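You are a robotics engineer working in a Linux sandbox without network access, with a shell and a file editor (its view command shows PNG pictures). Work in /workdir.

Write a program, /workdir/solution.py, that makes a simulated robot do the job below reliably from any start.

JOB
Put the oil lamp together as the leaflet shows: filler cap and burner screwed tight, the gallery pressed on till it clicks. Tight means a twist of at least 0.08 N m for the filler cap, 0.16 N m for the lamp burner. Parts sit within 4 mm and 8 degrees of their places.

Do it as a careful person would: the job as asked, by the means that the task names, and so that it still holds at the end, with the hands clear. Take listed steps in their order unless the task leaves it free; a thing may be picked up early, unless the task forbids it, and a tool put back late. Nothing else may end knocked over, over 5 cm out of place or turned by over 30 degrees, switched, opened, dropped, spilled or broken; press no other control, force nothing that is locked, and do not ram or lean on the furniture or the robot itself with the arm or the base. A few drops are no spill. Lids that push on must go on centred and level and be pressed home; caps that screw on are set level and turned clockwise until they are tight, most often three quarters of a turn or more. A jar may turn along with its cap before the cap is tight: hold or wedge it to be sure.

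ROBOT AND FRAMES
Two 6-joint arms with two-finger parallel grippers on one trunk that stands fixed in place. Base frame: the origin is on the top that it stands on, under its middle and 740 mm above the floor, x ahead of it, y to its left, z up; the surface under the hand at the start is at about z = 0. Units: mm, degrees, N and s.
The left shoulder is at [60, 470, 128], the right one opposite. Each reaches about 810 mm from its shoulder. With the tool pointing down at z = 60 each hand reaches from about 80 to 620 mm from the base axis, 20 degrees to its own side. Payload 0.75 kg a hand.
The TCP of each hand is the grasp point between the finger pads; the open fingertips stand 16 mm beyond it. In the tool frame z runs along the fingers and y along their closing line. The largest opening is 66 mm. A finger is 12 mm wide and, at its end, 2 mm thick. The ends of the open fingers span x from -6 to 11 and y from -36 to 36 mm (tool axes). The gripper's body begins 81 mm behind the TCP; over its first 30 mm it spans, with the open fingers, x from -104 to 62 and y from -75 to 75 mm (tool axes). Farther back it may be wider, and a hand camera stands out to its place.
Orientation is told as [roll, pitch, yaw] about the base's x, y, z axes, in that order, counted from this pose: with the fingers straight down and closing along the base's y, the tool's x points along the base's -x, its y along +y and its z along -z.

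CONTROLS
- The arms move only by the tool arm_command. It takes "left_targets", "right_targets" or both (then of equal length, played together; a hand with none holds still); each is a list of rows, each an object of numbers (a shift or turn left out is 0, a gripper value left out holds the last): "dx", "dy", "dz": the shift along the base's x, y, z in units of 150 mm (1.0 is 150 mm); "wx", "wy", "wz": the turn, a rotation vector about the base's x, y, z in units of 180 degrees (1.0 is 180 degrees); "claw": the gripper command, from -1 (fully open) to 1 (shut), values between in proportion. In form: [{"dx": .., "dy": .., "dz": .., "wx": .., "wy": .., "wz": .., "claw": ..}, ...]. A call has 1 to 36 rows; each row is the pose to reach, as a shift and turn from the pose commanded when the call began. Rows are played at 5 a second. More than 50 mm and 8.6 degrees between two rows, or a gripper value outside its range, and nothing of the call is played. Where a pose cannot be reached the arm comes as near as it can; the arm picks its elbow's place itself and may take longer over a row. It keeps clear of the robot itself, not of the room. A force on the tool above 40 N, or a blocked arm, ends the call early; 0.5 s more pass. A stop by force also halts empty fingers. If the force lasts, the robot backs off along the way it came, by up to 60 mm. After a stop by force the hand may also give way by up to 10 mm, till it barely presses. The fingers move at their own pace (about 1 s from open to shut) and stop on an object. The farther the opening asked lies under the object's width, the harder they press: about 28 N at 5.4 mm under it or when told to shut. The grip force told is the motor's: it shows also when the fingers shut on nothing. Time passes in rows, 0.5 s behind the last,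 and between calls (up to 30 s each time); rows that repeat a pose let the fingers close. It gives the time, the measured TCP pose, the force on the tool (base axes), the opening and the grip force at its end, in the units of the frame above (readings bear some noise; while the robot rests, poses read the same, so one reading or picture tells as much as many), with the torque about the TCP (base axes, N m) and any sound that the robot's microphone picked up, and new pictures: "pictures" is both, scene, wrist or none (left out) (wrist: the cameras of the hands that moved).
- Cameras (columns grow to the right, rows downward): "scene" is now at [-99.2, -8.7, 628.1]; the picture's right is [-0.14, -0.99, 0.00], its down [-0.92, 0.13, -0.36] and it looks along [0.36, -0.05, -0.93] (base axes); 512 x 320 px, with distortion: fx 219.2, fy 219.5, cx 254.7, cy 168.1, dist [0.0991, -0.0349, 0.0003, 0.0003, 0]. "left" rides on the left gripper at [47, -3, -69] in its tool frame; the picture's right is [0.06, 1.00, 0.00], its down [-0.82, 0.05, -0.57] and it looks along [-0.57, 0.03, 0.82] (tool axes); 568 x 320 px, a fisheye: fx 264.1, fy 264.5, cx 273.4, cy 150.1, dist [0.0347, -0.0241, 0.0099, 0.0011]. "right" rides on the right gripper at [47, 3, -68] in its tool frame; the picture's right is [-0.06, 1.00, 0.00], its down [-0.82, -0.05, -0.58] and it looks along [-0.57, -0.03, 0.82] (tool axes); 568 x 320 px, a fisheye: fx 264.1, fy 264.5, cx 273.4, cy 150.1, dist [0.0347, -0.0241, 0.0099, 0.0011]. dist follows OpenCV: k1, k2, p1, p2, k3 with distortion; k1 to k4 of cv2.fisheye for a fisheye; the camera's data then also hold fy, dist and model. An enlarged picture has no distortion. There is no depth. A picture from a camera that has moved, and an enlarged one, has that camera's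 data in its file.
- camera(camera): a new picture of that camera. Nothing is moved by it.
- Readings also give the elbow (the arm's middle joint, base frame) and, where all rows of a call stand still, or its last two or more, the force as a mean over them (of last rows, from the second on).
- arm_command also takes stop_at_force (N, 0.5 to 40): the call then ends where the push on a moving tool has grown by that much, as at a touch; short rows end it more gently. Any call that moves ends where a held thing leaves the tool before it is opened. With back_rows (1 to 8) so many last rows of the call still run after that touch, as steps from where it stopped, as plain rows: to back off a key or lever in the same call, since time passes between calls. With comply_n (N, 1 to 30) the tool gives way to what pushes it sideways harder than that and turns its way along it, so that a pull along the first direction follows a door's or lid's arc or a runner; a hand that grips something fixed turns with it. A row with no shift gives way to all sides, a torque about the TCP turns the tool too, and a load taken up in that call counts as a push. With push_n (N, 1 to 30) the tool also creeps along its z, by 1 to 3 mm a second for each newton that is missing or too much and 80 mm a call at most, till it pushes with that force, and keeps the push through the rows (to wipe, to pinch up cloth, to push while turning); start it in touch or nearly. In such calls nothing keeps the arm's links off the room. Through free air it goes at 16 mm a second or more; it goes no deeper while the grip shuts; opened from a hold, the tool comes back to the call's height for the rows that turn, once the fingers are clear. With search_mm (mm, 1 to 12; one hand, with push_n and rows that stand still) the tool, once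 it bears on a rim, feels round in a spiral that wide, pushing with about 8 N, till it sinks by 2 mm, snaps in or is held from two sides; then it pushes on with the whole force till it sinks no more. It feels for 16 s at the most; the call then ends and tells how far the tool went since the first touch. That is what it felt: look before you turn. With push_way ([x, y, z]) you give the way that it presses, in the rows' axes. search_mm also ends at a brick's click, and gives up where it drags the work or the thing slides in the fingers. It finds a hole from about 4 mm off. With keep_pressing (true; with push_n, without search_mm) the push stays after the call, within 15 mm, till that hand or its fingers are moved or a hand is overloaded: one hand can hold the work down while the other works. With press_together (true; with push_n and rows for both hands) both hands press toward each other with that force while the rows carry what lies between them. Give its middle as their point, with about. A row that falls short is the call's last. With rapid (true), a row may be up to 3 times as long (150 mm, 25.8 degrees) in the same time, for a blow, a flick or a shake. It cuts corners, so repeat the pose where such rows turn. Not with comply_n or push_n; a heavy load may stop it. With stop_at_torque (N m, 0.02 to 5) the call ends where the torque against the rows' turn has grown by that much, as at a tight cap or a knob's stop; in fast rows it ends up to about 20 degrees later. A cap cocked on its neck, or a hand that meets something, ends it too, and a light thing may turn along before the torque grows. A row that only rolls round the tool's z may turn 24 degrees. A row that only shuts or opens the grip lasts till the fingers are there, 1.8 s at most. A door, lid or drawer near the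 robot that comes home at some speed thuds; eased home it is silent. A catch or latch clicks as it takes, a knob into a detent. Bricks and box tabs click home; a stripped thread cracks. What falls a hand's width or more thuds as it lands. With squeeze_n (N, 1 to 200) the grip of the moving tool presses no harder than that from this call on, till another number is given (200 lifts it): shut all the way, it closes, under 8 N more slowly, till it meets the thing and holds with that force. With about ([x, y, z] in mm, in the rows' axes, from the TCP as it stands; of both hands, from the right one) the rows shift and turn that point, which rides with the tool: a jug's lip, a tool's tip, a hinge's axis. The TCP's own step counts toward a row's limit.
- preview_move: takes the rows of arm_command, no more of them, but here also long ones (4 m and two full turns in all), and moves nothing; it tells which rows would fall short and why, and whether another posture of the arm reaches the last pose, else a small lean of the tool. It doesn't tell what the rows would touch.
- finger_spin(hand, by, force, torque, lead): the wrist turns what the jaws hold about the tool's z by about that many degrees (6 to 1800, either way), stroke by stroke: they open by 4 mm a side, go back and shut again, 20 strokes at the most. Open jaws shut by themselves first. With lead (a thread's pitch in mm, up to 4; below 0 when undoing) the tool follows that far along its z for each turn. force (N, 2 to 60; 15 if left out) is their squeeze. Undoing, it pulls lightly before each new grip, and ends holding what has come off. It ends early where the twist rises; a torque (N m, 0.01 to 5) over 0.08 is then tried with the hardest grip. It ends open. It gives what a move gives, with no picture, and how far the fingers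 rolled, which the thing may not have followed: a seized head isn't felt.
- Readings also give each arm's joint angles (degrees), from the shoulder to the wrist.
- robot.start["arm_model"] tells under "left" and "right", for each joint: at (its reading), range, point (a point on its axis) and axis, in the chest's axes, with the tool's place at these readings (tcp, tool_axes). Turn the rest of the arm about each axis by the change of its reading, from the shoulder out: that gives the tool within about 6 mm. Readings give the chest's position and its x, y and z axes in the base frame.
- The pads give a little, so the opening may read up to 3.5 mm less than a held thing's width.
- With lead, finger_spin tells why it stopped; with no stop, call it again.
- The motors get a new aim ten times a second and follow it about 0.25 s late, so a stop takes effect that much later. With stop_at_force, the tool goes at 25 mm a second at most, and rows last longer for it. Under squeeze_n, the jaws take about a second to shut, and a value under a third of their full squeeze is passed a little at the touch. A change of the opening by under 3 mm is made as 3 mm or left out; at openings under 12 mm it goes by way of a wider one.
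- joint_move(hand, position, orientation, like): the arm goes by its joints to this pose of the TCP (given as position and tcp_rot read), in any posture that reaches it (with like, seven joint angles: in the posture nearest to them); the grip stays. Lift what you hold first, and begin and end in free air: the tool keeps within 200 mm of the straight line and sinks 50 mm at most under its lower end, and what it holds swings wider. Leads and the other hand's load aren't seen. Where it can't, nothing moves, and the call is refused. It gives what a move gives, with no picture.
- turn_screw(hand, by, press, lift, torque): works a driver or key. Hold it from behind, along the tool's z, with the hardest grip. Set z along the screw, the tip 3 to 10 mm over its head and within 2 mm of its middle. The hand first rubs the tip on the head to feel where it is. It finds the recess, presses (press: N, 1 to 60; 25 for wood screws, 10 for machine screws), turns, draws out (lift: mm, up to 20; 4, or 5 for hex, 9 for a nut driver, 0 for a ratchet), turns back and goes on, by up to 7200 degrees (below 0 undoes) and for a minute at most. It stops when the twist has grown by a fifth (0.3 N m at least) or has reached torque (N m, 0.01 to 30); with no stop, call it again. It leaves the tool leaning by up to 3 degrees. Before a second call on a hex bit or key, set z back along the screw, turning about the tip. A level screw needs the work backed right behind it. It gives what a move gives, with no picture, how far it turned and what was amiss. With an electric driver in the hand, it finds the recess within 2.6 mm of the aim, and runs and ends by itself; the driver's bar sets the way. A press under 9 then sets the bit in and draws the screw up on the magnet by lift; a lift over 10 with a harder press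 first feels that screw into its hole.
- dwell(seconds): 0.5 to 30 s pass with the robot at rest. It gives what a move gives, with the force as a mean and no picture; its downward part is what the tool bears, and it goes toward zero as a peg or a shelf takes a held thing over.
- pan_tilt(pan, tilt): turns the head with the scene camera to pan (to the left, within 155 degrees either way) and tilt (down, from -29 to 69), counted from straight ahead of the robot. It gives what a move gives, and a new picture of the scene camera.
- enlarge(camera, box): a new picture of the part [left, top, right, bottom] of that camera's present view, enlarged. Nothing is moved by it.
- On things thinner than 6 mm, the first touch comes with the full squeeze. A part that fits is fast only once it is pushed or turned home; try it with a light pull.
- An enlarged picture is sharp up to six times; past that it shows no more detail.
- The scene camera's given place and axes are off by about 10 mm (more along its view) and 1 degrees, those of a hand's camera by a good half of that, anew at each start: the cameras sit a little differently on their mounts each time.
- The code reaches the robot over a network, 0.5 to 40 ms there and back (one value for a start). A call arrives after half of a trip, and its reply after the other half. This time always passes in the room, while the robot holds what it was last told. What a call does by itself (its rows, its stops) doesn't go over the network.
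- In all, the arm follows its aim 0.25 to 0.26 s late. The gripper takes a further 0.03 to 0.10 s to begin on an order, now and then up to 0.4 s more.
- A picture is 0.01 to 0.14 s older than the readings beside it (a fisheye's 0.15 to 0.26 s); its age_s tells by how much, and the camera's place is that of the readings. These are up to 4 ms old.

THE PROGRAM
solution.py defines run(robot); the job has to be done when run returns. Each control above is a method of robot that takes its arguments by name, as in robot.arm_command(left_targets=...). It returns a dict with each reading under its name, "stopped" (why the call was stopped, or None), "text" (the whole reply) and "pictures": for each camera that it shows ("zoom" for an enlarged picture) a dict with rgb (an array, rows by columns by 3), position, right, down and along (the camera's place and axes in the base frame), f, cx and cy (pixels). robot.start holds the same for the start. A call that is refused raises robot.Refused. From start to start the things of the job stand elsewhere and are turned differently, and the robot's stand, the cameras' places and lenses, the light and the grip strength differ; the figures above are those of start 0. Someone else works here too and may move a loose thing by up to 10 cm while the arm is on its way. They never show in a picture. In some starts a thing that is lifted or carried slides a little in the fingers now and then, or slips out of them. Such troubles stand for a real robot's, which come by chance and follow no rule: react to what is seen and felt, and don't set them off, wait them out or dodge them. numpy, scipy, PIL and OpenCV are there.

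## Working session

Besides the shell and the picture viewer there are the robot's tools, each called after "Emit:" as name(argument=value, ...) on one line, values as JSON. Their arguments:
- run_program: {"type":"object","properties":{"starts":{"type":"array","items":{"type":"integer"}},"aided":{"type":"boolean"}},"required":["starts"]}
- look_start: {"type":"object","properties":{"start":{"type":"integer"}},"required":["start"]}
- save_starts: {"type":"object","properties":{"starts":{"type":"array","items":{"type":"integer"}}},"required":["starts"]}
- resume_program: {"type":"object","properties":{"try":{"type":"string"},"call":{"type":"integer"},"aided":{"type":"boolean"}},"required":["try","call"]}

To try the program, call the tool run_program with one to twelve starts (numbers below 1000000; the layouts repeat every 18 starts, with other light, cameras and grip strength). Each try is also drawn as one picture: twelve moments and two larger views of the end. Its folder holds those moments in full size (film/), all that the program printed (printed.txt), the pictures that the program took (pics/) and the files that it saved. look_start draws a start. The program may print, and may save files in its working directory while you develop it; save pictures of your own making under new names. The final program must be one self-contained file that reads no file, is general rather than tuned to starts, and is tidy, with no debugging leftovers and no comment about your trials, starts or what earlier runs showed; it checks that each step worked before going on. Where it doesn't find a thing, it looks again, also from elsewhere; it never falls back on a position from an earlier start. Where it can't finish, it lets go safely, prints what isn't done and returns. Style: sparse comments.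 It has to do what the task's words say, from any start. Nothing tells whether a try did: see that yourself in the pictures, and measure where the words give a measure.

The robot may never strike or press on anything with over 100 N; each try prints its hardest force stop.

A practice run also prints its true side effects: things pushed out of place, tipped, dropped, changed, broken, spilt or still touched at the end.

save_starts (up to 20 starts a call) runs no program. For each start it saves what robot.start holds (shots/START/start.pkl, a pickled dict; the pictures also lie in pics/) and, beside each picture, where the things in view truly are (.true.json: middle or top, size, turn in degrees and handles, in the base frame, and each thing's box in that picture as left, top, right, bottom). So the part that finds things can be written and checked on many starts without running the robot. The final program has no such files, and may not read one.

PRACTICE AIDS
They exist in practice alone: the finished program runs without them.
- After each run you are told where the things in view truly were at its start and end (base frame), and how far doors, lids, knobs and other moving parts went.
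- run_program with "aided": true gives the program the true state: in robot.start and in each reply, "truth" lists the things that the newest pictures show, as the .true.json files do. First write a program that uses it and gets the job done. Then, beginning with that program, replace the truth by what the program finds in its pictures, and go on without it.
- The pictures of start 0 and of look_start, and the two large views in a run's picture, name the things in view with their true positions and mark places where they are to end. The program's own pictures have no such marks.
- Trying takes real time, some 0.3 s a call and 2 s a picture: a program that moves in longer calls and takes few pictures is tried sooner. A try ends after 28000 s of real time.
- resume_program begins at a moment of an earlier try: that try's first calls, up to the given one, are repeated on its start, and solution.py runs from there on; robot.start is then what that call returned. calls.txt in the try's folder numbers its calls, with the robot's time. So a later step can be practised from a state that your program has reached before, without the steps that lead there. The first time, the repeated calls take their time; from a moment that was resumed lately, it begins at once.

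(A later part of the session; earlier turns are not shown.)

```bash
cd /workdir && cat src/20_arm.py src/40_belief.py
```

```text
# ---------------------------------------------------------------- arms

SIDES = {"left": 1, "right": -1}
OTHER = {"left": "right", "right": "left"}
UPPER = np.array([60.0, 0.0, 300.0])
FOREARM, HAND = 300.0, 200.0
LIMITS = np.array([[-150, 150], [-60, 70], [13, 172], [-175, 175], [12, 126], [-175, 175]], float)
FULL_OPEN = 66.0


def about(axis, degrees):
    """Rotations about one coordinate axis, for any number of angles."""
    a = np.radians(degrees)
    i, j = (axis + 1) % 3, (axis + 2) % 3
    R = np.zeros(np.shape(a) + (3, 3))
    R[..., axis, axis] = 1
    R[..., i, i] = R[..., j, j] = np.cos(a)
    R[..., j, i] = np.sin(a)
    R[..., i, j] = -np.sin(a)
    return R


def links(side, q):
    """TCP, tool axes, joint points and joint axes, from the shoulder."""
    q = np.moveaxis(np.asarray(q, float), -1, 0)
    waist = about(2, -side * q[0])
    elbow = waist @ about(1, q[1]) @ UPPER
    fore = waist @ about(1, q[1] + q[2]) @ about(2, -side * q[3])
    wrist = elbow + FOREARM * fore[..., 2]
    R = fore @ about(1, q[4]) @ about(2, -side * q[5])
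    points = np.stack([0 * elbow, 0 * elbow, elbow, wrist, wrist, wrist], -2)
    axes = np.stack([-side * waist[..., 2], waist[..., 1], waist[..., 1],
                     -side * fore[..., 2], fore[..., 1], -side * R[..., 2]], -2)
    return wrist + HAND * R[..., 2], R, points, axes


def forward(side, q):
    return Pose(*links(side, q)[:2])


def inverse(side, p, R):
    """Joint angles for TCP poses given from the shoulder; NaN where out of reach."""
    w = p - HAND * R[..., 2]
    waist = np.degrees(np.arctan2(w[..., 1], w[..., 0]))
    upper, crook = norm(UPPER), np.degrees(np.arctan2(UPPER[0], UPPER[2]))
    c = ((w * w).sum(-1) - upper ** 2 - FOREARM ** 2) / (2 * upper * FOREARM)
    bend = np.arccos(np.where(np.abs(c) < 1, c, np.nan))
    lean = np.degrees(np.arctan2(np.hypot(w[..., 0], w[..., 1]), w[..., 2])
                      - np.arctan2(FOREARM * np.sin(bend), upper + FOREARM * c))
    bend = np.degrees(bend)
    M = np.swapaxes(about(2, waist) @ about(1, lean + bend), -1, -2) @ R
    twist = np.degrees(np.arctan2(M[..., 1, 2], M[..., 0, 2]))
    pitch = np.degrees(np.arccos(np.clip(M[..., 2, 2], -1, 1)))
    roll = np.degrees(np.arctan2(M[..., 2, 1], -M[..., 2, 0]))
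    return np.stack([-side * waist, lean - crook, bend + crook, -side * twist, pitch, -side * roll], -1)


def slack(q):
    """Degrees left to the nearest joint limit."""
    return np.nan_to_num(np.minimum(q - LIMITS[:, 0], LIMITS[:, 1] - q).min(-1), nan=-99.0)


class Arm:
    """Plays joint paths as rows, leading each joint by its sag and its friction."""

    def __init__(self, link, name):
        self.link, self.name, self.side = link, name, SIDES[name]
        model = link.state["arm_model"][name]
        self.shoulder = np.array(link.state["chest position"]) + model["point"][1]
        self.load = 0.0
        self.aim = forward(self.side, self.q + self.give(self.q)[0])

    def reading(self, key):
        return np.array(self.link.state[f"{self.name}_{key}"], float)

    @property
    def opening(self):
        return float(self.reading("opening"))

    @property
    def pose(self):
        R = Rotation.from_euler("xyz", self.reading("tcp_rot"), degrees=True).as_matrix()
        return Pose(self.reading("position"), R @ DOWN)

    @property
    def q(self):
        return self.joints_at(self.pose)

    @property
    def lead(self):
        q = self.q
        return wrap(np.nan_to_num(inverse(self.side, self.aim.p, self.aim.R) - q - self.give(q)[0]))

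    def joints_at(self, pose):
        coarse = np.delete(self.reading("joint angles"), 2)
        fine = inverse(self.side, pose.p - self.shoulder, pose.R)
        return fine if np.all(np.abs(fine - coarse) < 3) else coarse

    def give(self, q):
        """Sag and half the friction band of each joint, in degrees."""
        tcp, _, points, axes = links(self.side, q)
        out = np.cross(axes[1], Z)
        elbow, wrist, tip = points[2] @ out, points[3] @ out, tcp @ out
        weight = 0.0098 * self.load
        at_elbow = 0.0115 * (wrist - elbow) + 0.003 * (tip - wrist) + weight * (tip - elbow)
        at_shoulder = at_elbow + (0.0188 + weight) * elbow
        sag = np.array([0, -0.2 * at_shoulder, -0.12 * at_elbow, 0, 0, 0])
        return sag, np.array([0.12, 0.38 + 0.09 * abs(at_shoulder), 0.35, 0.18, 0.22, 0.17])

    def play(self, path, hold=2, opening=None, touching=False, **options):
        """Follow joint angles, one set a row. Returns why it stopped, if it did."""
        before = last = self.q
        band = self.give(before)[1]
        lead, way, aims = np.clip(self.lead, -band, band), np.zeros(6), []
        for q in path:
            sag, band = self.give(q)
            moving = np.abs(q - last) > 0.04
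            way = np.where(moving, np.sign(q - last), way)
            last = np.where(moving, q, last)
            lead = np.where(way != 0, way * band, lead)
            aims.append(q + sag + lead)
        poses = self.spaced([self.aim] + [forward(self.side, a) for a in aims])
        poses += poses[-1:] * hold
        while len(poses) > 1:
            n = 36 if max(norm(poses[0].offset_to(p)[3:]) for p in poses[:37]) < 170 else 18
            stopped = self.send([poses[0].offset_to(p) for p in poses[1:n + 1]], opening, **options)
            if stopped:
                return stopped
            poses = poses[n:]
        if not touching:
            sag, band = self.give(self.q)
            slid = (way != 0) & ((np.abs(self.q - before) > 0.25) | (np.abs(self.q - path[-1]) < 0.05))
            self.aim = forward(self.side, self.q + sag + np.where(slid, way * band, np.clip(self.lead, -band, band)))
        return None

    @staticmethod
    def spaced(poses):
        out = poses[:1]
        for a, b in zip(poses, poses[1:]):
            d = a.offset_to(b)
            n = int(max(norm(d[:3]) / 49, norm(d[3:]) / 8.4)) + 1
            out += [a.nudged(d * (i + 1) / n) for i in range(n)]
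        return out

    def send(self, steps, opening=None, **options):
        rows = [dict(zip(("dx", "dy", "dz", "wx", "wy", "wz"), map(float, np.r_[d[:3] / 150, d[3:] / 180])))
                for d in steps]
        if opening is not None:
            for row in rows:
                row["claw"] = float(np.clip(1 - 2 * opening / FULL_OPEN, -1, 1))
        reply = self.link.call("arm_command", **{f"{self.name}_targets": rows}, **options)
        if not reply["stopped"] and "out of reach" in reply["text"]:
            self.aim = forward(self.side, self.q + self.give(self.q)[0])
            return f"the {self.name} arm fell short"
        self.aim = forward(self.side, self.q) if reply["stopped"] else self.aim.nudged(steps[-1])
        return reply["stopped"]

    def settle(self, opening=None, press=0.0, **options):
        """Take the lead off the joints, so that they do not creep on; press is how far down to aim instead."""
        aim = forward(self.side, self.q + self.give(self.q)[0]).shifted(-press * Z)
        poses = self.spaced([self.aim, aim])[1:] + [aim] * (opening is not None)
        return self.send([self.aim.offset_to(pose) for pose in poses], opening, **options)

    def roll(self, degrees, step, sink=0.0, **options):
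        """Turn about the tool's own axis alone; positive is clockwise seen from behind."""
        n = int(np.ceil(abs(degrees) / step))
        whole = np.r_[sink * self.aim.axis, degrees * self.aim.axis]
        return self.send([whole * (i + 1) / n for i in range(n)], **options)

    def paced(self, path, speed=40.0):
        """Resample a dense joint path into rows that start and end gently."""
        path = np.vstack([self.q, path])
        tcp, R = links(self.side, path)[:2]
        cos = (np.einsum("nij,nij->n", R[1:], R[:-1]) - 1) / 2
        cost = np.maximum.reduce([np.linalg.norm(np.diff(tcp, axis=0), axis=1) / speed,
                                  np.degrees(np.arccos(np.clip(cos, -1, 1))) / min(8.0, speed / 3),
                                  np.abs(np.diff(path, axis=0)).max(1) / 12])
        s = np.r_[0, np.cumsum(cost + 1e-9)]
        n = int(np.ceil(s[-1])) + (2 if s[-1] > 0.5 else 0)
        pace = np.minimum(1, 0.35 * np.minimum(np.arange(n) + 1, n - np.arange(n)))
        at = np.cumsum(pace) / pace.sum() * s[-1]
        return np.stack([np.interp(at, s, column) for column in path.T], 1)


class Trouble(Exception):
    """A step did not go as it should."""


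class Link:
    """The robot, its latest readings and what it has heard."""

    def __init__(self, robot):
        self.robot = robot
        self.state = dict(robot.start)
        self.heard = ""

    def call(self, control, **arguments):
        try:
            reply = getattr(self.robot, control)(**arguments)
        except self.robot.Refused as refusal:
            raise Trouble(f"{control} was refused: {refusal}") from None
        self.state.update({k: v for k, v in reply.items() if k != "pictures"})
        self.heard += "".join(line for line in reply["text"].splitlines() if line.startswith("heard"))
        return reply


# ---------------------------------------------------------------- what is where

PLAY = np.array([0.04, 0.06, 0.06, 0.12, 0.12, 0.15])


def twist_columns(points, axes):
    return np.c_[np.cross(points, axes), axes].T * np.pi / 180


def spread(pose, pivot, shifts, turns):
    """Covariance of a pose that may shift, and turn about a pivot, by these deviations."""
    G = np.eye(6)
    G[:3, 3:] = np.radians(np.cross(np.eye(3), pose.p - pivot).T)
    return G @ np.diag(np.square(np.r_[shifts, turns])) @ G.T


class Belief:
    """A Kalman filter over the errors of arms and cameras and the poses of the parts, fed by picture edges."""

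    def __init__(self, link, arms):
        self.arms = arms
        self.value, self.parent, self.slot = {}, {}, {}
        self.P = np.zeros((0, 0))
        self.mount, self.posture, self.last_seen = {}, {}, {}
        self.marked, self.ignored = set(), set()
        self.put("head", Pose(), [10, 10, 20, 1.2, 1.2, 1.2])
        for name, arm in arms.items():
            self.mount[name] = arm.pose.inv @ camera_pose(link.robot.start["pictures"][name])
            self.posture[name] = arm.q
            self.put(name + " base", Pose(arm.shoulder), [10, 5, 3, 0.3, 0.3, 0.1])
            self.put(name + " joints", np.zeros(6), [0.5, 0.6, 0.6, 2, 2.5, 3])
            self.put(name + " play", np.zeros(6), PLAY)
            self.put(name + " eye", self.mount[name], [5, 5, 10, 0.6, 0.6, 0.6])
        self.rng = np.random.default_rng(0)

    def put(self, name, value, sigma, parent=None):
        """Start an estimate afresh; sigma is six deviations or a covariance."""
        if name not in self.slot:
            self.slot[name] = slice(len(self.P), len(self.P) + 6)
            self.P = np.pad(self.P, (0, 6))
        s = self.slot[name]
        self.P[s, :] = self.P[:, s] = 0
        self.P[s, s] = np.diag(np.square(sigma)) if np.ndim(sigma) == 1 else sigma
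        self.value[name], self.parent[name] = value, parent

    def doubt(self, name, sigma):
        s = self.slot[name]
        self.P[s, s] += np.diag(np.square(sigma)) if np.ndim(sigma) == 1 else sigma

    def forget(self, name):
        self.last_seen[name] = self.pose(name) @ (Z * HEIGHT[name] / 2) * [1, 1, 0]
        self.marked.discard(name)
        del self.value[name]

    @property
    def parts(self):
        return [name for name in SHAPES if name in self.value]

    def holder(self, name):
        while name is not None and name not in self.arms:
            name = self.parent[name]
        return name

    def on_lamp(self, name):
        return name == "stand" or (self.parent.get(name) in SHAPES and self.on_lamp(self.parent[name]))

    def error(self, hand):
        return self.value[hand + " joints"] + self.value[hand + " play"]

    def pose(self, name):
        """Pose of a part or of a hand's tool in the base frame."""
        if name in self.arms:
            return self.value[name + " base"] @ forward(SIDES[name], self.posture[name] + self.error(name))
        parent = self.parent[name]
        return self.value[name] if parent is None else self.pose(parent) @ self.value[name]

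    def joints(self, hand, p, R):
        """The readings at which a tool truly has these poses."""
        base = self.value[hand + " base"].inv
        return inverse(SIDES[hand], base @ p, base.R @ R) - self.error(hand)

    def follow(self, hand, q):
        """Take new joint readings; the play in the joints changes as they turn."""
        kept = np.exp(-np.abs(q - self.posture[hand]).max() / 25)
        s = self.slot[hand + " play"]
        self.value[hand + " play"] = self.value[hand + " play"] * kept
        self.P[s, :] *= kept
        self.P[:, s] *= kept
        self.doubt(hand + " play", PLAY * np.sqrt(1 - kept ** 2))
        self.posture[hand] = q

    def eye(self, camera, given=None):
        return given @ self.value["head"] if camera == "scene" else self.pose(camera) @ self.value[camera + " eye"]

    def block_twists(self, name, frame):
        G = np.zeros((6, len(self.P)))
        origin = frame @ self.value[name].p
        G[:, self.slot[name]] = np.c_[np.r_[frame.R, np.zeros((3, 3))], twist_columns(origin, frame.R.T)]
        return G

    def twists(self, name):
        """How a part or tool moves in the base frame with each number of the state."""
        if name in self.arms:
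            base = self.value[name + " base"]
            _, _, points, axes = links(SIDES[name], self.posture[name] + self.error(name))
            G = self.block_twists(name + " base", Pose())
            for block in (" joints", " play"):
                G[:, self.slot[name + block]] = twist_columns(base @ points, axes @ base.R.T)
            return G
        parent = self.parent[name]
        if parent is None:
            return self.block_twists(name, Pose())
        return self.twists(parent) + self.block_twists(name, self.pose(parent))

    def eye_twists(self, view):
        if view.camera == "scene":
            return self.block_twists("head", view.given)
        return self.twists(view.camera) + self.block_twists(view.camera + " eye", self.pose(view.camera))

    def apply(self, values, step):
        self.value = {name: v.nudged(step[self.slot[name]]) if isinstance(v, Pose) else v + step[self.slot[name]]
                      for name, v in values.items()}

    def hidden(self, points, eye, own):
        hidden = np.zeros(len(points), bool)
        for name in self.parts:
            pose = self.pose(name)
            middle = pose @ (Z * HEIGHT[name] / 2)
            near = (np.linalg.norm(np.cross(unit(eye - points), middle - points), axis=1)
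                    < np.hypot(RADIUS[name], HEIGHT[name] / 2) + 2) & ~hidden
            if near.any() and (name == own or own not in self.arms):
                local = pose.inv
                for shape in SHAPES[name]:
                    hidden[near] |= shape.hides(local @ points[near], local @ eye)
        for hand, arm in self.arms.items():
            if own != hand:
                local = self.pose(hand).inv
                hidden |= behind_fingers(local @ points, local @ eye, arm.opening)
        return hidden

    def outline(self, view, name, spacing=5.0):
        """Visible edge points and tangents of a part, or of a hand's fingers, in its own frame."""
        eye, pose = self.eye(view.camera, view.given), self.pose(name)
        middle = eye.inv @ (pose @ (Z * HEIGHT.get(name, 0) / 2))
        reach = np.hypot(RADIUS.get(name, 50), HEIGHT.get(name, 50) / 2)
        if middle[2] < 25 or not view.inside(view.pixels(middle), -1.5 * reach * view.f / middle[2]):
            return np.zeros((0, 3)), np.zeros((0, 3))
        shapes = [finger_edges(self.arms[name].opening)] if name in self.arms else SHAPES[name]
        shapes = shapes + [MARKS[name]] if name in self.marked else shapes
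        step = max(spacing * middle[2] / view.f, reach / 25)
        P, T, out, _ = (np.concatenate(x) for x in zip(*[s.edges(pose.inv @ eye.p, step) for s in shapes]))
        seen = (eye.inv @ pose) @ P
        keep = (seen[:, 2] > 20) & view.inside(view.pixels(seen))
        keep[keep] = ~self.hidden(pose @ (P + 0.2 * out)[keep], eye.p, name)
        return P[keep], T[keep]

    def project(self, view, name, P, T):
        """Pixels, edge normals, scale, and how the pixels move with a twist of the part."""
        eye, pose = self.eye(view.camera, view.given), self.pose(name)
        world = pose @ P
        Q = eye.inv @ world
        pixels, scale = view.pixels(Q), view.f / Q[:, 2]
        D = (np.eye(3)[:2] - (Q[:, :2] / Q[:, 2:])[:, :, None] * Z) * scale[:, None, None] @ eye.R.T
        along = unit(np.einsum("nij,nj->ni", D, T @ pose.R.T))
        return pixels, np.c_[along[:, 1], -along[:, 0]], scale, np.concatenate([D, np.cross(world[:, None], D)], 2)

    def spot(self, view, name, pose):
        """Start a part's estimate where a picture shows it, tied to the errors of that camera."""
        middle, lying = Z * HEIGHT[name] / 2, abs(pose.axis[2]) < 0.99
        self.put(name, pose, spread(pose, pose @ middle, [60, 60, 0.01 + lying], 0.01 + lying * np.array([1, 1, 6])))
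        _, _, (scale,), (D,) = self.project(view, name, middle[None], X[None])
        J, pixels = D @ (self.twists(name) - self.eye_twists(view)), max(2, scale * (6 if name == "chimney" else 1))
        self.P -= self.P @ J.T @ np.linalg.solve(J @ self.P @ J.T + pixels ** 2 * np.eye(2), J @ self.P)

    def search(self, view, names):
        """Move the estimates, within their doubt, to where the outlines best follow the picture's edges."""
        pixels, normals, moves, weights = [], [], [], []
        for name in names:
            P, T = self.outline(view, name)
            if len(P) >= 8:
                pick = np.linspace(0, len(P) - 1, min(len(P), max(50, 260 // len(names)))).astype(int)
                u, n, _, D = self.project(view, name, P[pick], T[pick])
                pixels.append(u)
                normals.append(n)
                moves.append(D @ (self.twists(name) - self.eye_twists(view)))
                weights.append(np.full(len(u), min(len(P), 150) ** 0.5 / len(u)))
        if not pixels:
            return np.zeros(len(self.P))
        pixels, normals, moves, weights = map(np.concatenate, (pixels, normals, moves, weights))
        spread, basis = np.linalg.eigh(self.P)
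        root = basis * np.sqrt(np.maximum(spread, 0))
        U, size, V = np.linalg.svd(moves.reshape(-1, len(self.P)) @ root, full_matrices=False)
        shift = size / np.sqrt(len(pixels))
        k = int((shift > 0.7).sum())
        if k == 0:
            return np.zeros(len(self.P))
        modes, shift = U[:, :k] * size[:k], shift[:k]
        crowd = self.rng.normal(size=(int(np.clip(40 * shift[0], 150, 1500)), k)) * 1.3
        crowd[0] = 0
        for blur in np.geomspace(np.clip(shift[0] / 4, 1.5, 4), 1.2, 7):
            at = pixels + (crowd @ modes.T).reshape(len(crowd), -1, 2)
            fit = view.alignment(at, normals, blur) @ weights
            best = crowd[np.argsort(0.025 * (crowd ** 2).sum(1) - fit * np.sqrt(blur))[:20]]
            jitter = self.rng.normal(size=(300, k)) * np.minimum(1.2 * blur / shift, 0.6)
            crowd = np.vstack([best, np.repeat(best, 15, 0) + jitter * self.rng.uniform(0.3, 1.5, (300, 1))])
        return root @ V[:k].T @ best[0]

    def fit(self, view, names, prior, step):
        """Refine a step from the prior. Returns it, the information gained and each part's share of found edges."""
        info, support = np.zeros_like(self.P), {}
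        for reach, sigmas in ((7, (3, 2, 1.4)), (4, (1.2, 0.8, 0.7))):
            self.apply(prior, step)
            found = {}
            for name in names:
                P, T = self.outline(view, name)
                if len(P) >= 8:
                    u, n, scale, _ = self.project(view, name, P, T)
                    loose = np.maximum(1, scale / 4)
                    found[name] = (P, T, u, n, loose, *view.edges_across(u, n, int(reach * loose.mean())))
            for sigma in sigmas:
                info, pull, support = np.zeros_like(self.P), np.zeros(len(self.P)), {}
                for name, (P, T, u0, n, loose, offsets, strengths) in found.items():
                    u, _, scale, D = self.project(view, name, P, T)
                    gaps = offsets - ((u - u0) * n).sum(1)[:, None]
                    odds = strengths * np.exp(-0.5 * (gaps / (sigma * loose)[:, None]) ** 2)
                    gap, odds = gaps[np.arange(len(P)), odds.argmax(1)], odds.max(1)
                    w = odds / (odds + 0.15) / (0.4 ** 2 + (0.15 * scale) ** 2) * min(1, 30 / len(P))
                    J = np.einsum("ni,nij->nj", n, D) @ (self.twists(name) - self.eye_twists(view))
                    info += J.T @ (J * w[:, None])
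                    pull += J.T @ (w * (gap + J @ step))
                    support[name] = (float(np.minimum(1, 2 * odds).mean()), len(P))
                step = self.P @ np.linalg.solve(np.eye(len(self.P)) + info @ self.P, pull)
                self.apply(prior, step)
        return step, info, support

    def find_mark(self, view, name):
        """Turn a part's estimate about its axis till its filler neck or its spokes fit the picture."""
        eye, pose, scores = self.eye(view.camera, view.given), self.pose(name), []
        turns = np.arange(0, 360 if name == "font" else 120, 1.5)
        for turn in turns:
            spun = about(2, turn)
            P, T, _, _ = MARKS[name].edges((pose.inv @ eye.p) @ spun, 2.0)
            u, n, _, _ = self.project(view, name, P @ spun.T, T @ spun.T)
            scores.append(view.alignment(u[None], n, 1.5).mean())
        scores = np.array(scores)
        best = turns[scores.argmax()]
        rival = scores[np.abs(wrap((turns - best) * 240 / len(turns))) > 25].max()
        if scores.max() > max(0.15, 1.5 * rival):
            self.value[name] = self.value[name] @ Pose(R=about(2, best))
            self.doubt(name, np.r_[0, 0, 0, 1.5 * np.abs(self.value[name].axis)])
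            self.marked.add(name)
        return scores.max(), rival

    def observe(self, view, names, least=0.4):
        """Update from a picture. Returns the share of edges found for each part that was in view."""
        for hand, arm in self.arms.items():
            self.follow(hand, arm.joints_at(view.given @ self.mount[hand].inv) if hand == view.camera else arm.q)
        prior, names = dict(self.value), [name for name in names if name not in self.ignored]
        step, info, support = self.fit(view, names, prior, self.search(view, names))
        shares = {name: share for name, (share, _) in support.items()}
        good = [name for name in support if shares[name] >= least]
        if good and len(good) < len(support):
            step, info, support = self.fit(view, good, prior, step)
            shares.update({name: share for name, (share, _) in support.items()})
        if good:
            self.P = np.linalg.solve(np.eye(len(self.P)) + self.P @ info, self.P)
            self.P = (self.P + self.P.T) / 2
        else:
            self.value = prior
        return shares
```

```bash
cd /workdir && cat src/60_hands.py src/35_parts.py
```

```text
# ---------------------------------------------------------------- looking and moving

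def tool_axes(yaw, tilt=0.0):
    """Fingers down, leaning away from the hand's camera by tilt."""
    return about(2, yaw) @ about(1, -np.asarray(tilt, float)) @ DOWN


def raw_pixels(lens, points):
    """Pixels in a camera's own picture of points in its frame."""
    r = np.maximum(np.hypot(points[..., 0], points[..., 1]), 1e-9)
    k = lens["dist"]
    if lens["model"] == "fisheye":
        t = np.arctan2(r, points[..., 2])
        bent = t * (1 + k[0] * t ** 2 + k[1] * t ** 4 + k[2] * t ** 6 + k[3] * t ** 8)
    else:
        t = np.minimum(r / np.maximum(points[..., 2], 1e-3), 1.7)
        bent = t * (1 + k[0] * t ** 2 + k[1] * t ** 4)
    return points[..., :2] * (bent / r)[..., None] * [lens["f"], lens["fy"]] + [lens["cx"], lens["cy"]]


class Hands:
    def __init__(self, robot):
        self.link = Link(robot)
        self.lens = dict(robot.start["pictures"])
        self.head = camera_pose(self.lens["scene"])
        self.arms = {name: Arm(self.link, name) for name in SIDES}
        self.belief = Belief(self.link, self.arms)
        self.room = Room(self.belief)

    def pose(self, name):
        for hand, arm in self.arms.items():
            self.belief.follow(hand, arm.q)
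        return self.belief.pose(name)

    def eye(self, camera):
        self.pose("left")
        return self.belief.eye(camera, self.head)

    def turn_head(self, pan, tilt):
        reply = self.link.call("pan_tilt", pan=float(pan), tilt=float(np.clip(tilt, -25, 69)))
        self.head = camera_pose(reply["pictures"]["scene"])

    def picture(self, camera, centre, half):
        """An enlarged picture round centre, both in units of the distance along the view."""
        lens = self.lens[camera]
        size = np.array(lens["rgb"].shape[1::-1])
        half = max(half, (42 if camera == "scene" else 46) / lens["f"])
        left, mid, right = raw_pixels(lens, np.array([[centre[0] + s * half, centre[1], 1.0] for s in (-1, 0, 1)]))
        tall = 0.3 * (right[0] - left[0]) if camera == "scene" else 5
        low = np.clip([left[0], mid[1] - tall], 0, size - 10)
        high = np.clip([right[0], mid[1] + tall], low + 10, size)
        zoom = self.link.call("enlarge", camera=camera, box=[float(x) for x in (*low, *high)])["pictures"]["zoom"]
        return View(camera, zoom["rgb"], camera_pose(zoom), zoom["f"], np.array([zoom["cx"], zoom["cy"]]))

    def picture_of(self, camera, points, border=12.0):
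        Q = self.eye(camera).inv @ np.asarray(points, float)
        Q[:, 2] = np.maximum(Q[:, 2], 20)
        flat = np.clip(Q[:, :2] / Q[:, 2:], -1.3, 1.3)
        extent = np.ptp(flat, axis=0) / 2 + border / Q[:, 2].mean()
        return self.picture(camera, (flat.min(0) + flat.max(0)) / 2,
                            max(extent[0], extent[1] * (1.6 if camera == "scene" else 1)))

    def look(self, camera, *names, border=12.0):
        """Enlarge these parts, update from all that shows, and return the shares of edges found."""
        points = np.vstack([self.pose(name) @ part_balls(name)[:, :3] for name in names])
        return self.observe(self.picture_of(camera, points, border))

    def survey(self, hand):
        return self.observe(self.picture(hand, (0.0, -0.25), 1.05))

    def observe(self, view, names=None):
        return self.belief.observe(view, self.belief.parts if names is None else names)

    def observe_anew(self, view, names, name, doubt):
        """Update from a picture; a part may have shifted by the wider doubt, if that fits clearly better."""
        B = self.belief
        before = dict(B.value), B.P.copy()
        shares = self.observe(view, names)
        if shares.get(name, 1) < 0.85:
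            after, (B.value, B.P) = (B.value, B.P), before
            B.doubt(name, doubt)
            wider = self.observe(view, names)
            if wider.get(name, 0) > max(0.5, shares[name] + 0.1):
                return wider
            B.value, B.P = after
        return shares

    def carried(self, hand):
        B = self.belief
        return [(name, B.value[name]) for name in B.parts if B.parent[name] == hand]

    def joints(self, hand, pose):
        return self.belief.joints(hand, pose.p, pose.R)

    def play(self, hand, path, **options):
        stopped = self.arms[hand].play(path, **options)
        if stopped:
            raise Trouble(stopped)

    def travel(self, hand, goal, opening=None, hold=3):
        """Go round everything to a pose, or to joint readings."""
        arm = self.arms[hand]
        q = self.joints(hand, goal) if isinstance(goal, Pose) else goal
        carried = self.carried(hand)
        path = None if slack(q) <= 0 else self.room.route(hand, arm.q, q, max(arm.opening, opening or 0), carried)
        if path is None:
            raise Trouble(f"no clear way for the {hand} arm")
        self.play(hand, arm.paced(path, 26 if carried else 42), hold=hold, opening=opening)

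    def straight(self, hand, goal, start=None):
        start = start or self.pose(hand)
        d = start.offset_to(goal)
        poses = [start.nudged(d * t) for t in np.linspace(0, 1, 13)[1:]]
        path = self.belief.joints(hand, np.array([p.p for p in poses]), np.array([p.R for p in poses]))
        if slack(path).min() < -1:
            raise Trouble(f"out of the {hand} arm's reach")
        return path

    def glide(self, hand, goal, speed=10.0, **options):
        self.play(hand, self.arms[hand].paced(self.straight(hand, goal), speed), **options)

    def creep(self, hand, goal, line, point=(0, 0, 0), push=5.0):
        """Feed the tool along a line in small steps, steering a point of it. Returns how far it stayed short."""
        arm, stalled, before, forces = self.arms[hand], 0, np.inf, []
        while True:
            tool = self.pose(hand)
            miss = goal @ point - tool @ point
            ahead = miss @ line
            force = -arm.reading("wrist_force") @ line
            if before - ahead > 0.4:
                stalled, forces = 0, forces + [force]
            else:
                stalled += 9 if force > np.median(forces) + push else 1
            if ahead < 0.8 or stalled >= 18 or force > np.median(forces) + push + 10:
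                return ahead
            gain = 0.4 if stalled else 1.0
            turn = 0.4 * gain * tool.offset_to(goal)[3:].clip(-1, 1)
            shift = 0.6 * gain * (miss - ahead * line).clip(-2, 2) + line * (2.0 if ahead > 3 else 1.5)
            if arm.send([np.r_[shift - np.cross(np.radians(turn), tool.R @ point), turn]]):
                raise Trouble(f"the {hand} hand met something")
            before = ahead

    def approach(self, hand, goal, line, run_up, **options):
        """Come up to a pose along a line, with the play of the joints taken up first."""
        start = goal.shifted(-line * run_up)
        sideways = unit(np.cross(Z, start.p - self.arms[hand].shoulder))
        arm = self.arms[hand]
        first = start.shifted(sideways * 4 - line * 10)
        path = np.vstack([self.straight(hand, first), self.straight(hand, start.shifted(sideways), first)])
        self.play(hand, arm.paced(path, 6), **options)

    def park(self, hand):
        if norm(self.pose(hand).p - parking(hand).p) > 40:
            self.travel(hand, parking(hand), opening=FULL_OPEN, hold=0)

    def park_both(self):
        first, second = sorted(SIDES, key=lambda hand: -self.pose(hand).p[2])
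        try:
            self.park(first)
        except Trouble:
            self.park(second)
            self.park(first)
        self.park(second)

    def find_fingers(self, hand):
        """Learn how a hand's camera sits, from the fingers in its picture. Returns the share of their edges found."""
        view, mount = self.picture(hand, (0.0, 0.0), 0.8), self.belief.mount[hand]
        P, T, _, _ = finger_edges(self.arms[hand].opening).edges(mount.p, 4.0)
        shifts = np.mgrid[-20:20:1.5, -15:15:1.5, -33:33:1.5].reshape(3, -1).T
        inward = np.sign(P) * Y - Z
        u, ahead, dark, light = (view.pixels((points - mount.p - shifts[:, None]) @ mount.R)
                                 for points in (P, P + 0.1 * T, P + inward, P - inward))
        contrast = ramp(sample(view.layers[..., 0], light) - sample(view.layers[..., 0], dark), 0, 50)
        score = (view.alignment(u, unit(ahead - u)[..., ::-1] * [1, -1], 3.0) + 2 * contrast).mean(1)
        self.belief.put(hand + " eye", mount.shifted(shifts[score.argmax()]), [2, 2, 3, 0.6, 0.6, 0.6])
        return self.observe(view, [hand]).get(hand, 0)

    def calibrate(self, hand, count=5):
        """Learn the arm's errors from wide pictures of the parts, taken in varied postures."""
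        B, arm = self.belief, self.arms[hand]
        for yaw, least in ((0, 0.9), (-60, 0.88), (-120, 0.85), (60, 0.8)):
            if yaw:
                self.travel(hand, Pose(parking(hand).p, tool_axes(arm.side * yaw)), FULL_OPEN)
            if self.find_fingers(hand) > least:
                break
        else:
            raise Trouble(f"the {hand} hand's camera does not make out its fingers")
        rng = np.random.default_rng(1)
        places = np.array([B.pose(name).p for name in B.parts])
        worth = np.array([RADIUS[name] ** 0.5 for name in B.parts])
        n = 1500
        p = np.c_[rng.uniform(60, 480, n), arm.side * rng.uniform(-40, 400, n), rng.uniform(130, 260, n)]
        R = tool_axes(rng.uniform(-180, 180, n), rng.choice([0, 0, -25, 25], n))
        q = B.joints(hand, p, R)
        eye = B.value[hand + " eye"]
        Q = (places - (p + R @ eye.p)[:, None]) @ (R @ eye.R)
        u, v = Q[..., 0] / Q[..., 2], Q[..., 1] / Q[..., 2]
        seen = (Q[..., 2] > 0) & (np.abs(u) < 0.85) & (v > -1.1) & ((v < -0.3) | ((np.abs(u) < 0.25) & (v < 0.5)))
        merit = np.log(1e-3 + (seen * worth / np.linalg.norm(Q, axis=2).clip(250)).sum(1))
        usable = (slack(q) > 8) & (seen.sum(1) >= 3)
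        usable[usable] = self.room.clearance(hand, q[usable], FULL_OPEN) > 45
        q, merit, low, done = q[usable], merit[usable], p[usable, 2] < 200, []
        for _ in range(min(len(q), 3 * count)):
            novelty = np.min([np.linalg.norm((q - d) / [25, 25, 30, 25, 30, 70], axis=1) for d in done or [q * 0]], 0)
            wary = len(done) < 2 or len(B.parts) < len(SHAPES)
            i = np.argmax(merit + 0.6 * novelty.clip(0, 3) * bool(done) - np.abs(q - arm.q).max(1) / 250 - 50 * low * wary)
            merit[i] = -np.inf
            path = self.room.route(hand, arm.q, q[i], FULL_OPEN, margin=40)
            if path is not None:
                self.play(hand, arm.paced(path), hold=3)
                if sum(share > 0.5 for share in self.survey(hand).values()) >= 2:
                    done.append(q[i])
            if len(done) == count:
                return
        if len(done) < 3:
            raise Trouble(f"the {hand} hand's camera does not make out the parts")

    def viewpoint(self, hand, point, distance, liking):
        """Bring a hand's camera to look at a point, from the direction liked best."""
        B, arm = self.belief, self.arms[hand]
        yaw, tilt, far, pitch = (g.ravel() for g in np.meshgrid(np.arange(-180, 180, 15.0), (-20, 0, 20, 35, 50, 65),
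                                                                (1, 1.3, 1.7), (-0.3, -0.6)))
        R, eye = tool_axes(yaw, tilt), B.value[hand + " eye"]
        sight = np.einsum("nij,nj->ni", R @ eye.R, unit(np.c_[0 * pitch, pitch, 1 + 0 * pitch]))
        q = B.joints(hand, point - sight * (distance * far)[:, None] - R @ eye.p, R)
        merit = liking(sight) - 0.7 * far - np.abs(q - arm.q).max(1) / 400
        usable = (slack(q) > 6) & (merit > -9)
        usable[usable] = self.room.clearance(hand, q[usable], FULL_OPEN) > 25
        for i in np.flatnonzero(usable)[np.argsort(-merit[usable])][:25]:
            path = self.room.route(hand, arm.q, q[i], FULL_OPEN, margin=25)
            if path is not None:
                self.play(hand, arm.paced(path), hold=3, opening=FULL_OPEN)
                return True
        return False


# ---------------------------------------------------------------- the parts

FILLER = Lathe([(0, 41), (11.5, 41), (11.5, 42.8), (7.3, 42.8), (7.3, 50), (6.3, 51), (5.3, 51), (5.3, 50.8),
                (0, 50.8)], at=(50, 0, 0))
SPOKES = Lines(*[[r * heading(a) + s * heading(a + 90) + 3.3 * Z for r in (23, 51)]
                 for a in (0, 120, 240) for s in (-2.5, 2.5)])
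MARKS = {"font": FILLER, "ring": SPOKES}
SHAPES = {
    "stand": [Lathe([(0, 0), (80, 0), (80, 5), (72.8, 11), (72, 26), (68.7, 26), (67, 10), (0, 10)])],
    "font": [Lathe([(0, 0), (62, 0), (66, 2.2), (66, 35), (64.8, 38), (19, 45), (19, 60), (14.3, 60), (14.3, 44),
                    (0, 44)])],
    "cap": [Lathe([(7.6, 0), (12.4, 0), (12.4, 13), (6, 14.5), (0, 15), (0, 8), (7.6, 8)])],
    "burner": [Lathe([(0, 0), (12.5, 0), (13.8, 1.5), (13.8, 8), (21.8, 8), (21.8, 24), (16, 24), (16, 42),
                      (14.6, 43.5), (7.6, 43.5), (7.6, 67), (6.7, 68), (5, 68), (4.5, 50), (0, 50)])],
    "ring": [Lathe([(52, 0), (63, 0), (63, 12.3), (61.3, 12.3), (59.7, 3.3), (52, 3.3)]),
             Lathe([(16.5, 0), (21.1, 0), (21.1, 10), (16.5, 10)])],
    "wick": [Lathe([(8, 0), (11.1, 0), (11.1, 24.5), (10.5, 25.7), (8, 25.7)])],
    "spreader": [Lathe([(0, 0), (3, 0), (4, 1), (4, 18), (7, 18), (7, 31), (9.5, 31), (9.5, 32.5), (0, 32.5)])],
    "gallery": [Lathe([(16, 0), (23.5, 0), (24.6, 5), (25.4, 10), (25.7, 28), (24, 28), (22.5, 17), (22, 13.2),
                       (12.4, 13.2), (12.4, 10), (16, 10)])],
    "chimney": [Lathe([(19, 0), (21.6, 0), (21.6, 22), (25.1, 39.5), (25.1, 55), (17.6, 93), (17.6, 150),
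                       (15, 150), (15, 93), (22.5, 55), (22.5, 39.5), (19, 22)], glass=True)],
    "shade": [Lathe([(55.7, 0), (58.4, 0), (58.4, 12), (57.7, 23), (56.2, 31), (51.4, 43.5), (47.2, 52), (42, 60),
                     (35.3, 65.5), (30, 69.5), (30, 88), (27, 88), (27, 68), (50, 42)])],
}
RADIUS = {name: max(s.a[:, 0].max() for s in shapes if isinstance(s, Lathe)) for name, shapes in SHAPES.items()}
HEIGHT = {name: max(s.a[:, 1].max() for s in shapes if isinstance(s, Lathe)) for name, shapes in SHAPES.items()}

# Where the fingers hold it (height on the part, depth on the tool), its width there, the tool's tilts, its mass.
Grip = namedtuple("Grip", "height depth width tilts mass")
LEANS = (0, 10, -10, 20, -20, 30, 40)
GRIPS = {
    "font": Grip(54, 9, 38, LEANS[:6], 0.3),
    "cap": Grip(9, 10.5, 24.8, LEANS, 0.02),
    "burner": Grip(35, 8, 31.2, LEANS, 0.1),
    "ring": Grip(6, 11, 42.2, LEANS[:6], 0.08),
    "wick": Grip(17, 6, 22.2, LEANS, 0.0),
    "spreader": Grip(30, 7, 19, LEANS, 0.01),
    "gallery": Grip(19, 6, 51.2, LEANS, 0.04),
    "chimney": Grip(125, 0, 35.2, (30, 20, 40, 10, 50, 0, 60, -20), 0.06),
    "shade": Grip(80, 5, 60, (60, 55, 65, 70), 0.2),
}
# Degrees by which a part may sit cocked between the pads; the spreader is held by a thin disc.
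SWAY = {name: 6.0 if name == "spreader" else 0.6 for name in GRIPS}
FROM_THE_FOOT = {"burner": Grip(16, 11.5, 43.6, (), 0.1), "cap": Grip(5.7, 10.5, 24.8, (), 0.02),
                 "spreader": Grip(21, 9, 14, (), 0.01)}

# In the leaflet's order: what it goes on and where; how far above that it is clear of the lamp,
# first meets a close fit, and rests at most before it is screwed or pressed home; its play there.
Seat = namedtuple("Seat", "on at clear entry rest play")
SEATS = {
    "font": Seat("stand", (0, 0, 10), 16, 16, 3, 1.5),
    "cap": Seat("font", (50, 0, 43), 17, 8, 7.2, 0.8),
    "burner": Seat("font", (0, 0, 52), 12, 8, 6.6, 0.8),
    "ring": Seat("burner", (0, 0, 24), 44, 19.5, 2.5, 0.8),
    "wick": Seat("burner", (0, 0, 43.5), 24.5, 24.5, 2.5, 0.7),
    "spreader": Seat("burner", (0, 0, 50), 19, 18, 2.5, 0.7),
    "gallery": Seat("burner", (0, 0, 34), 49, 39, 4.5, 0.8),
    "chimney": Seat("gallery", (0, 0, 13.2), 36, 15, 3, 1.3),
    "shade": Seat("ring", (0, 0, 3.3), 170, 9, 3, 1.3),
}
```

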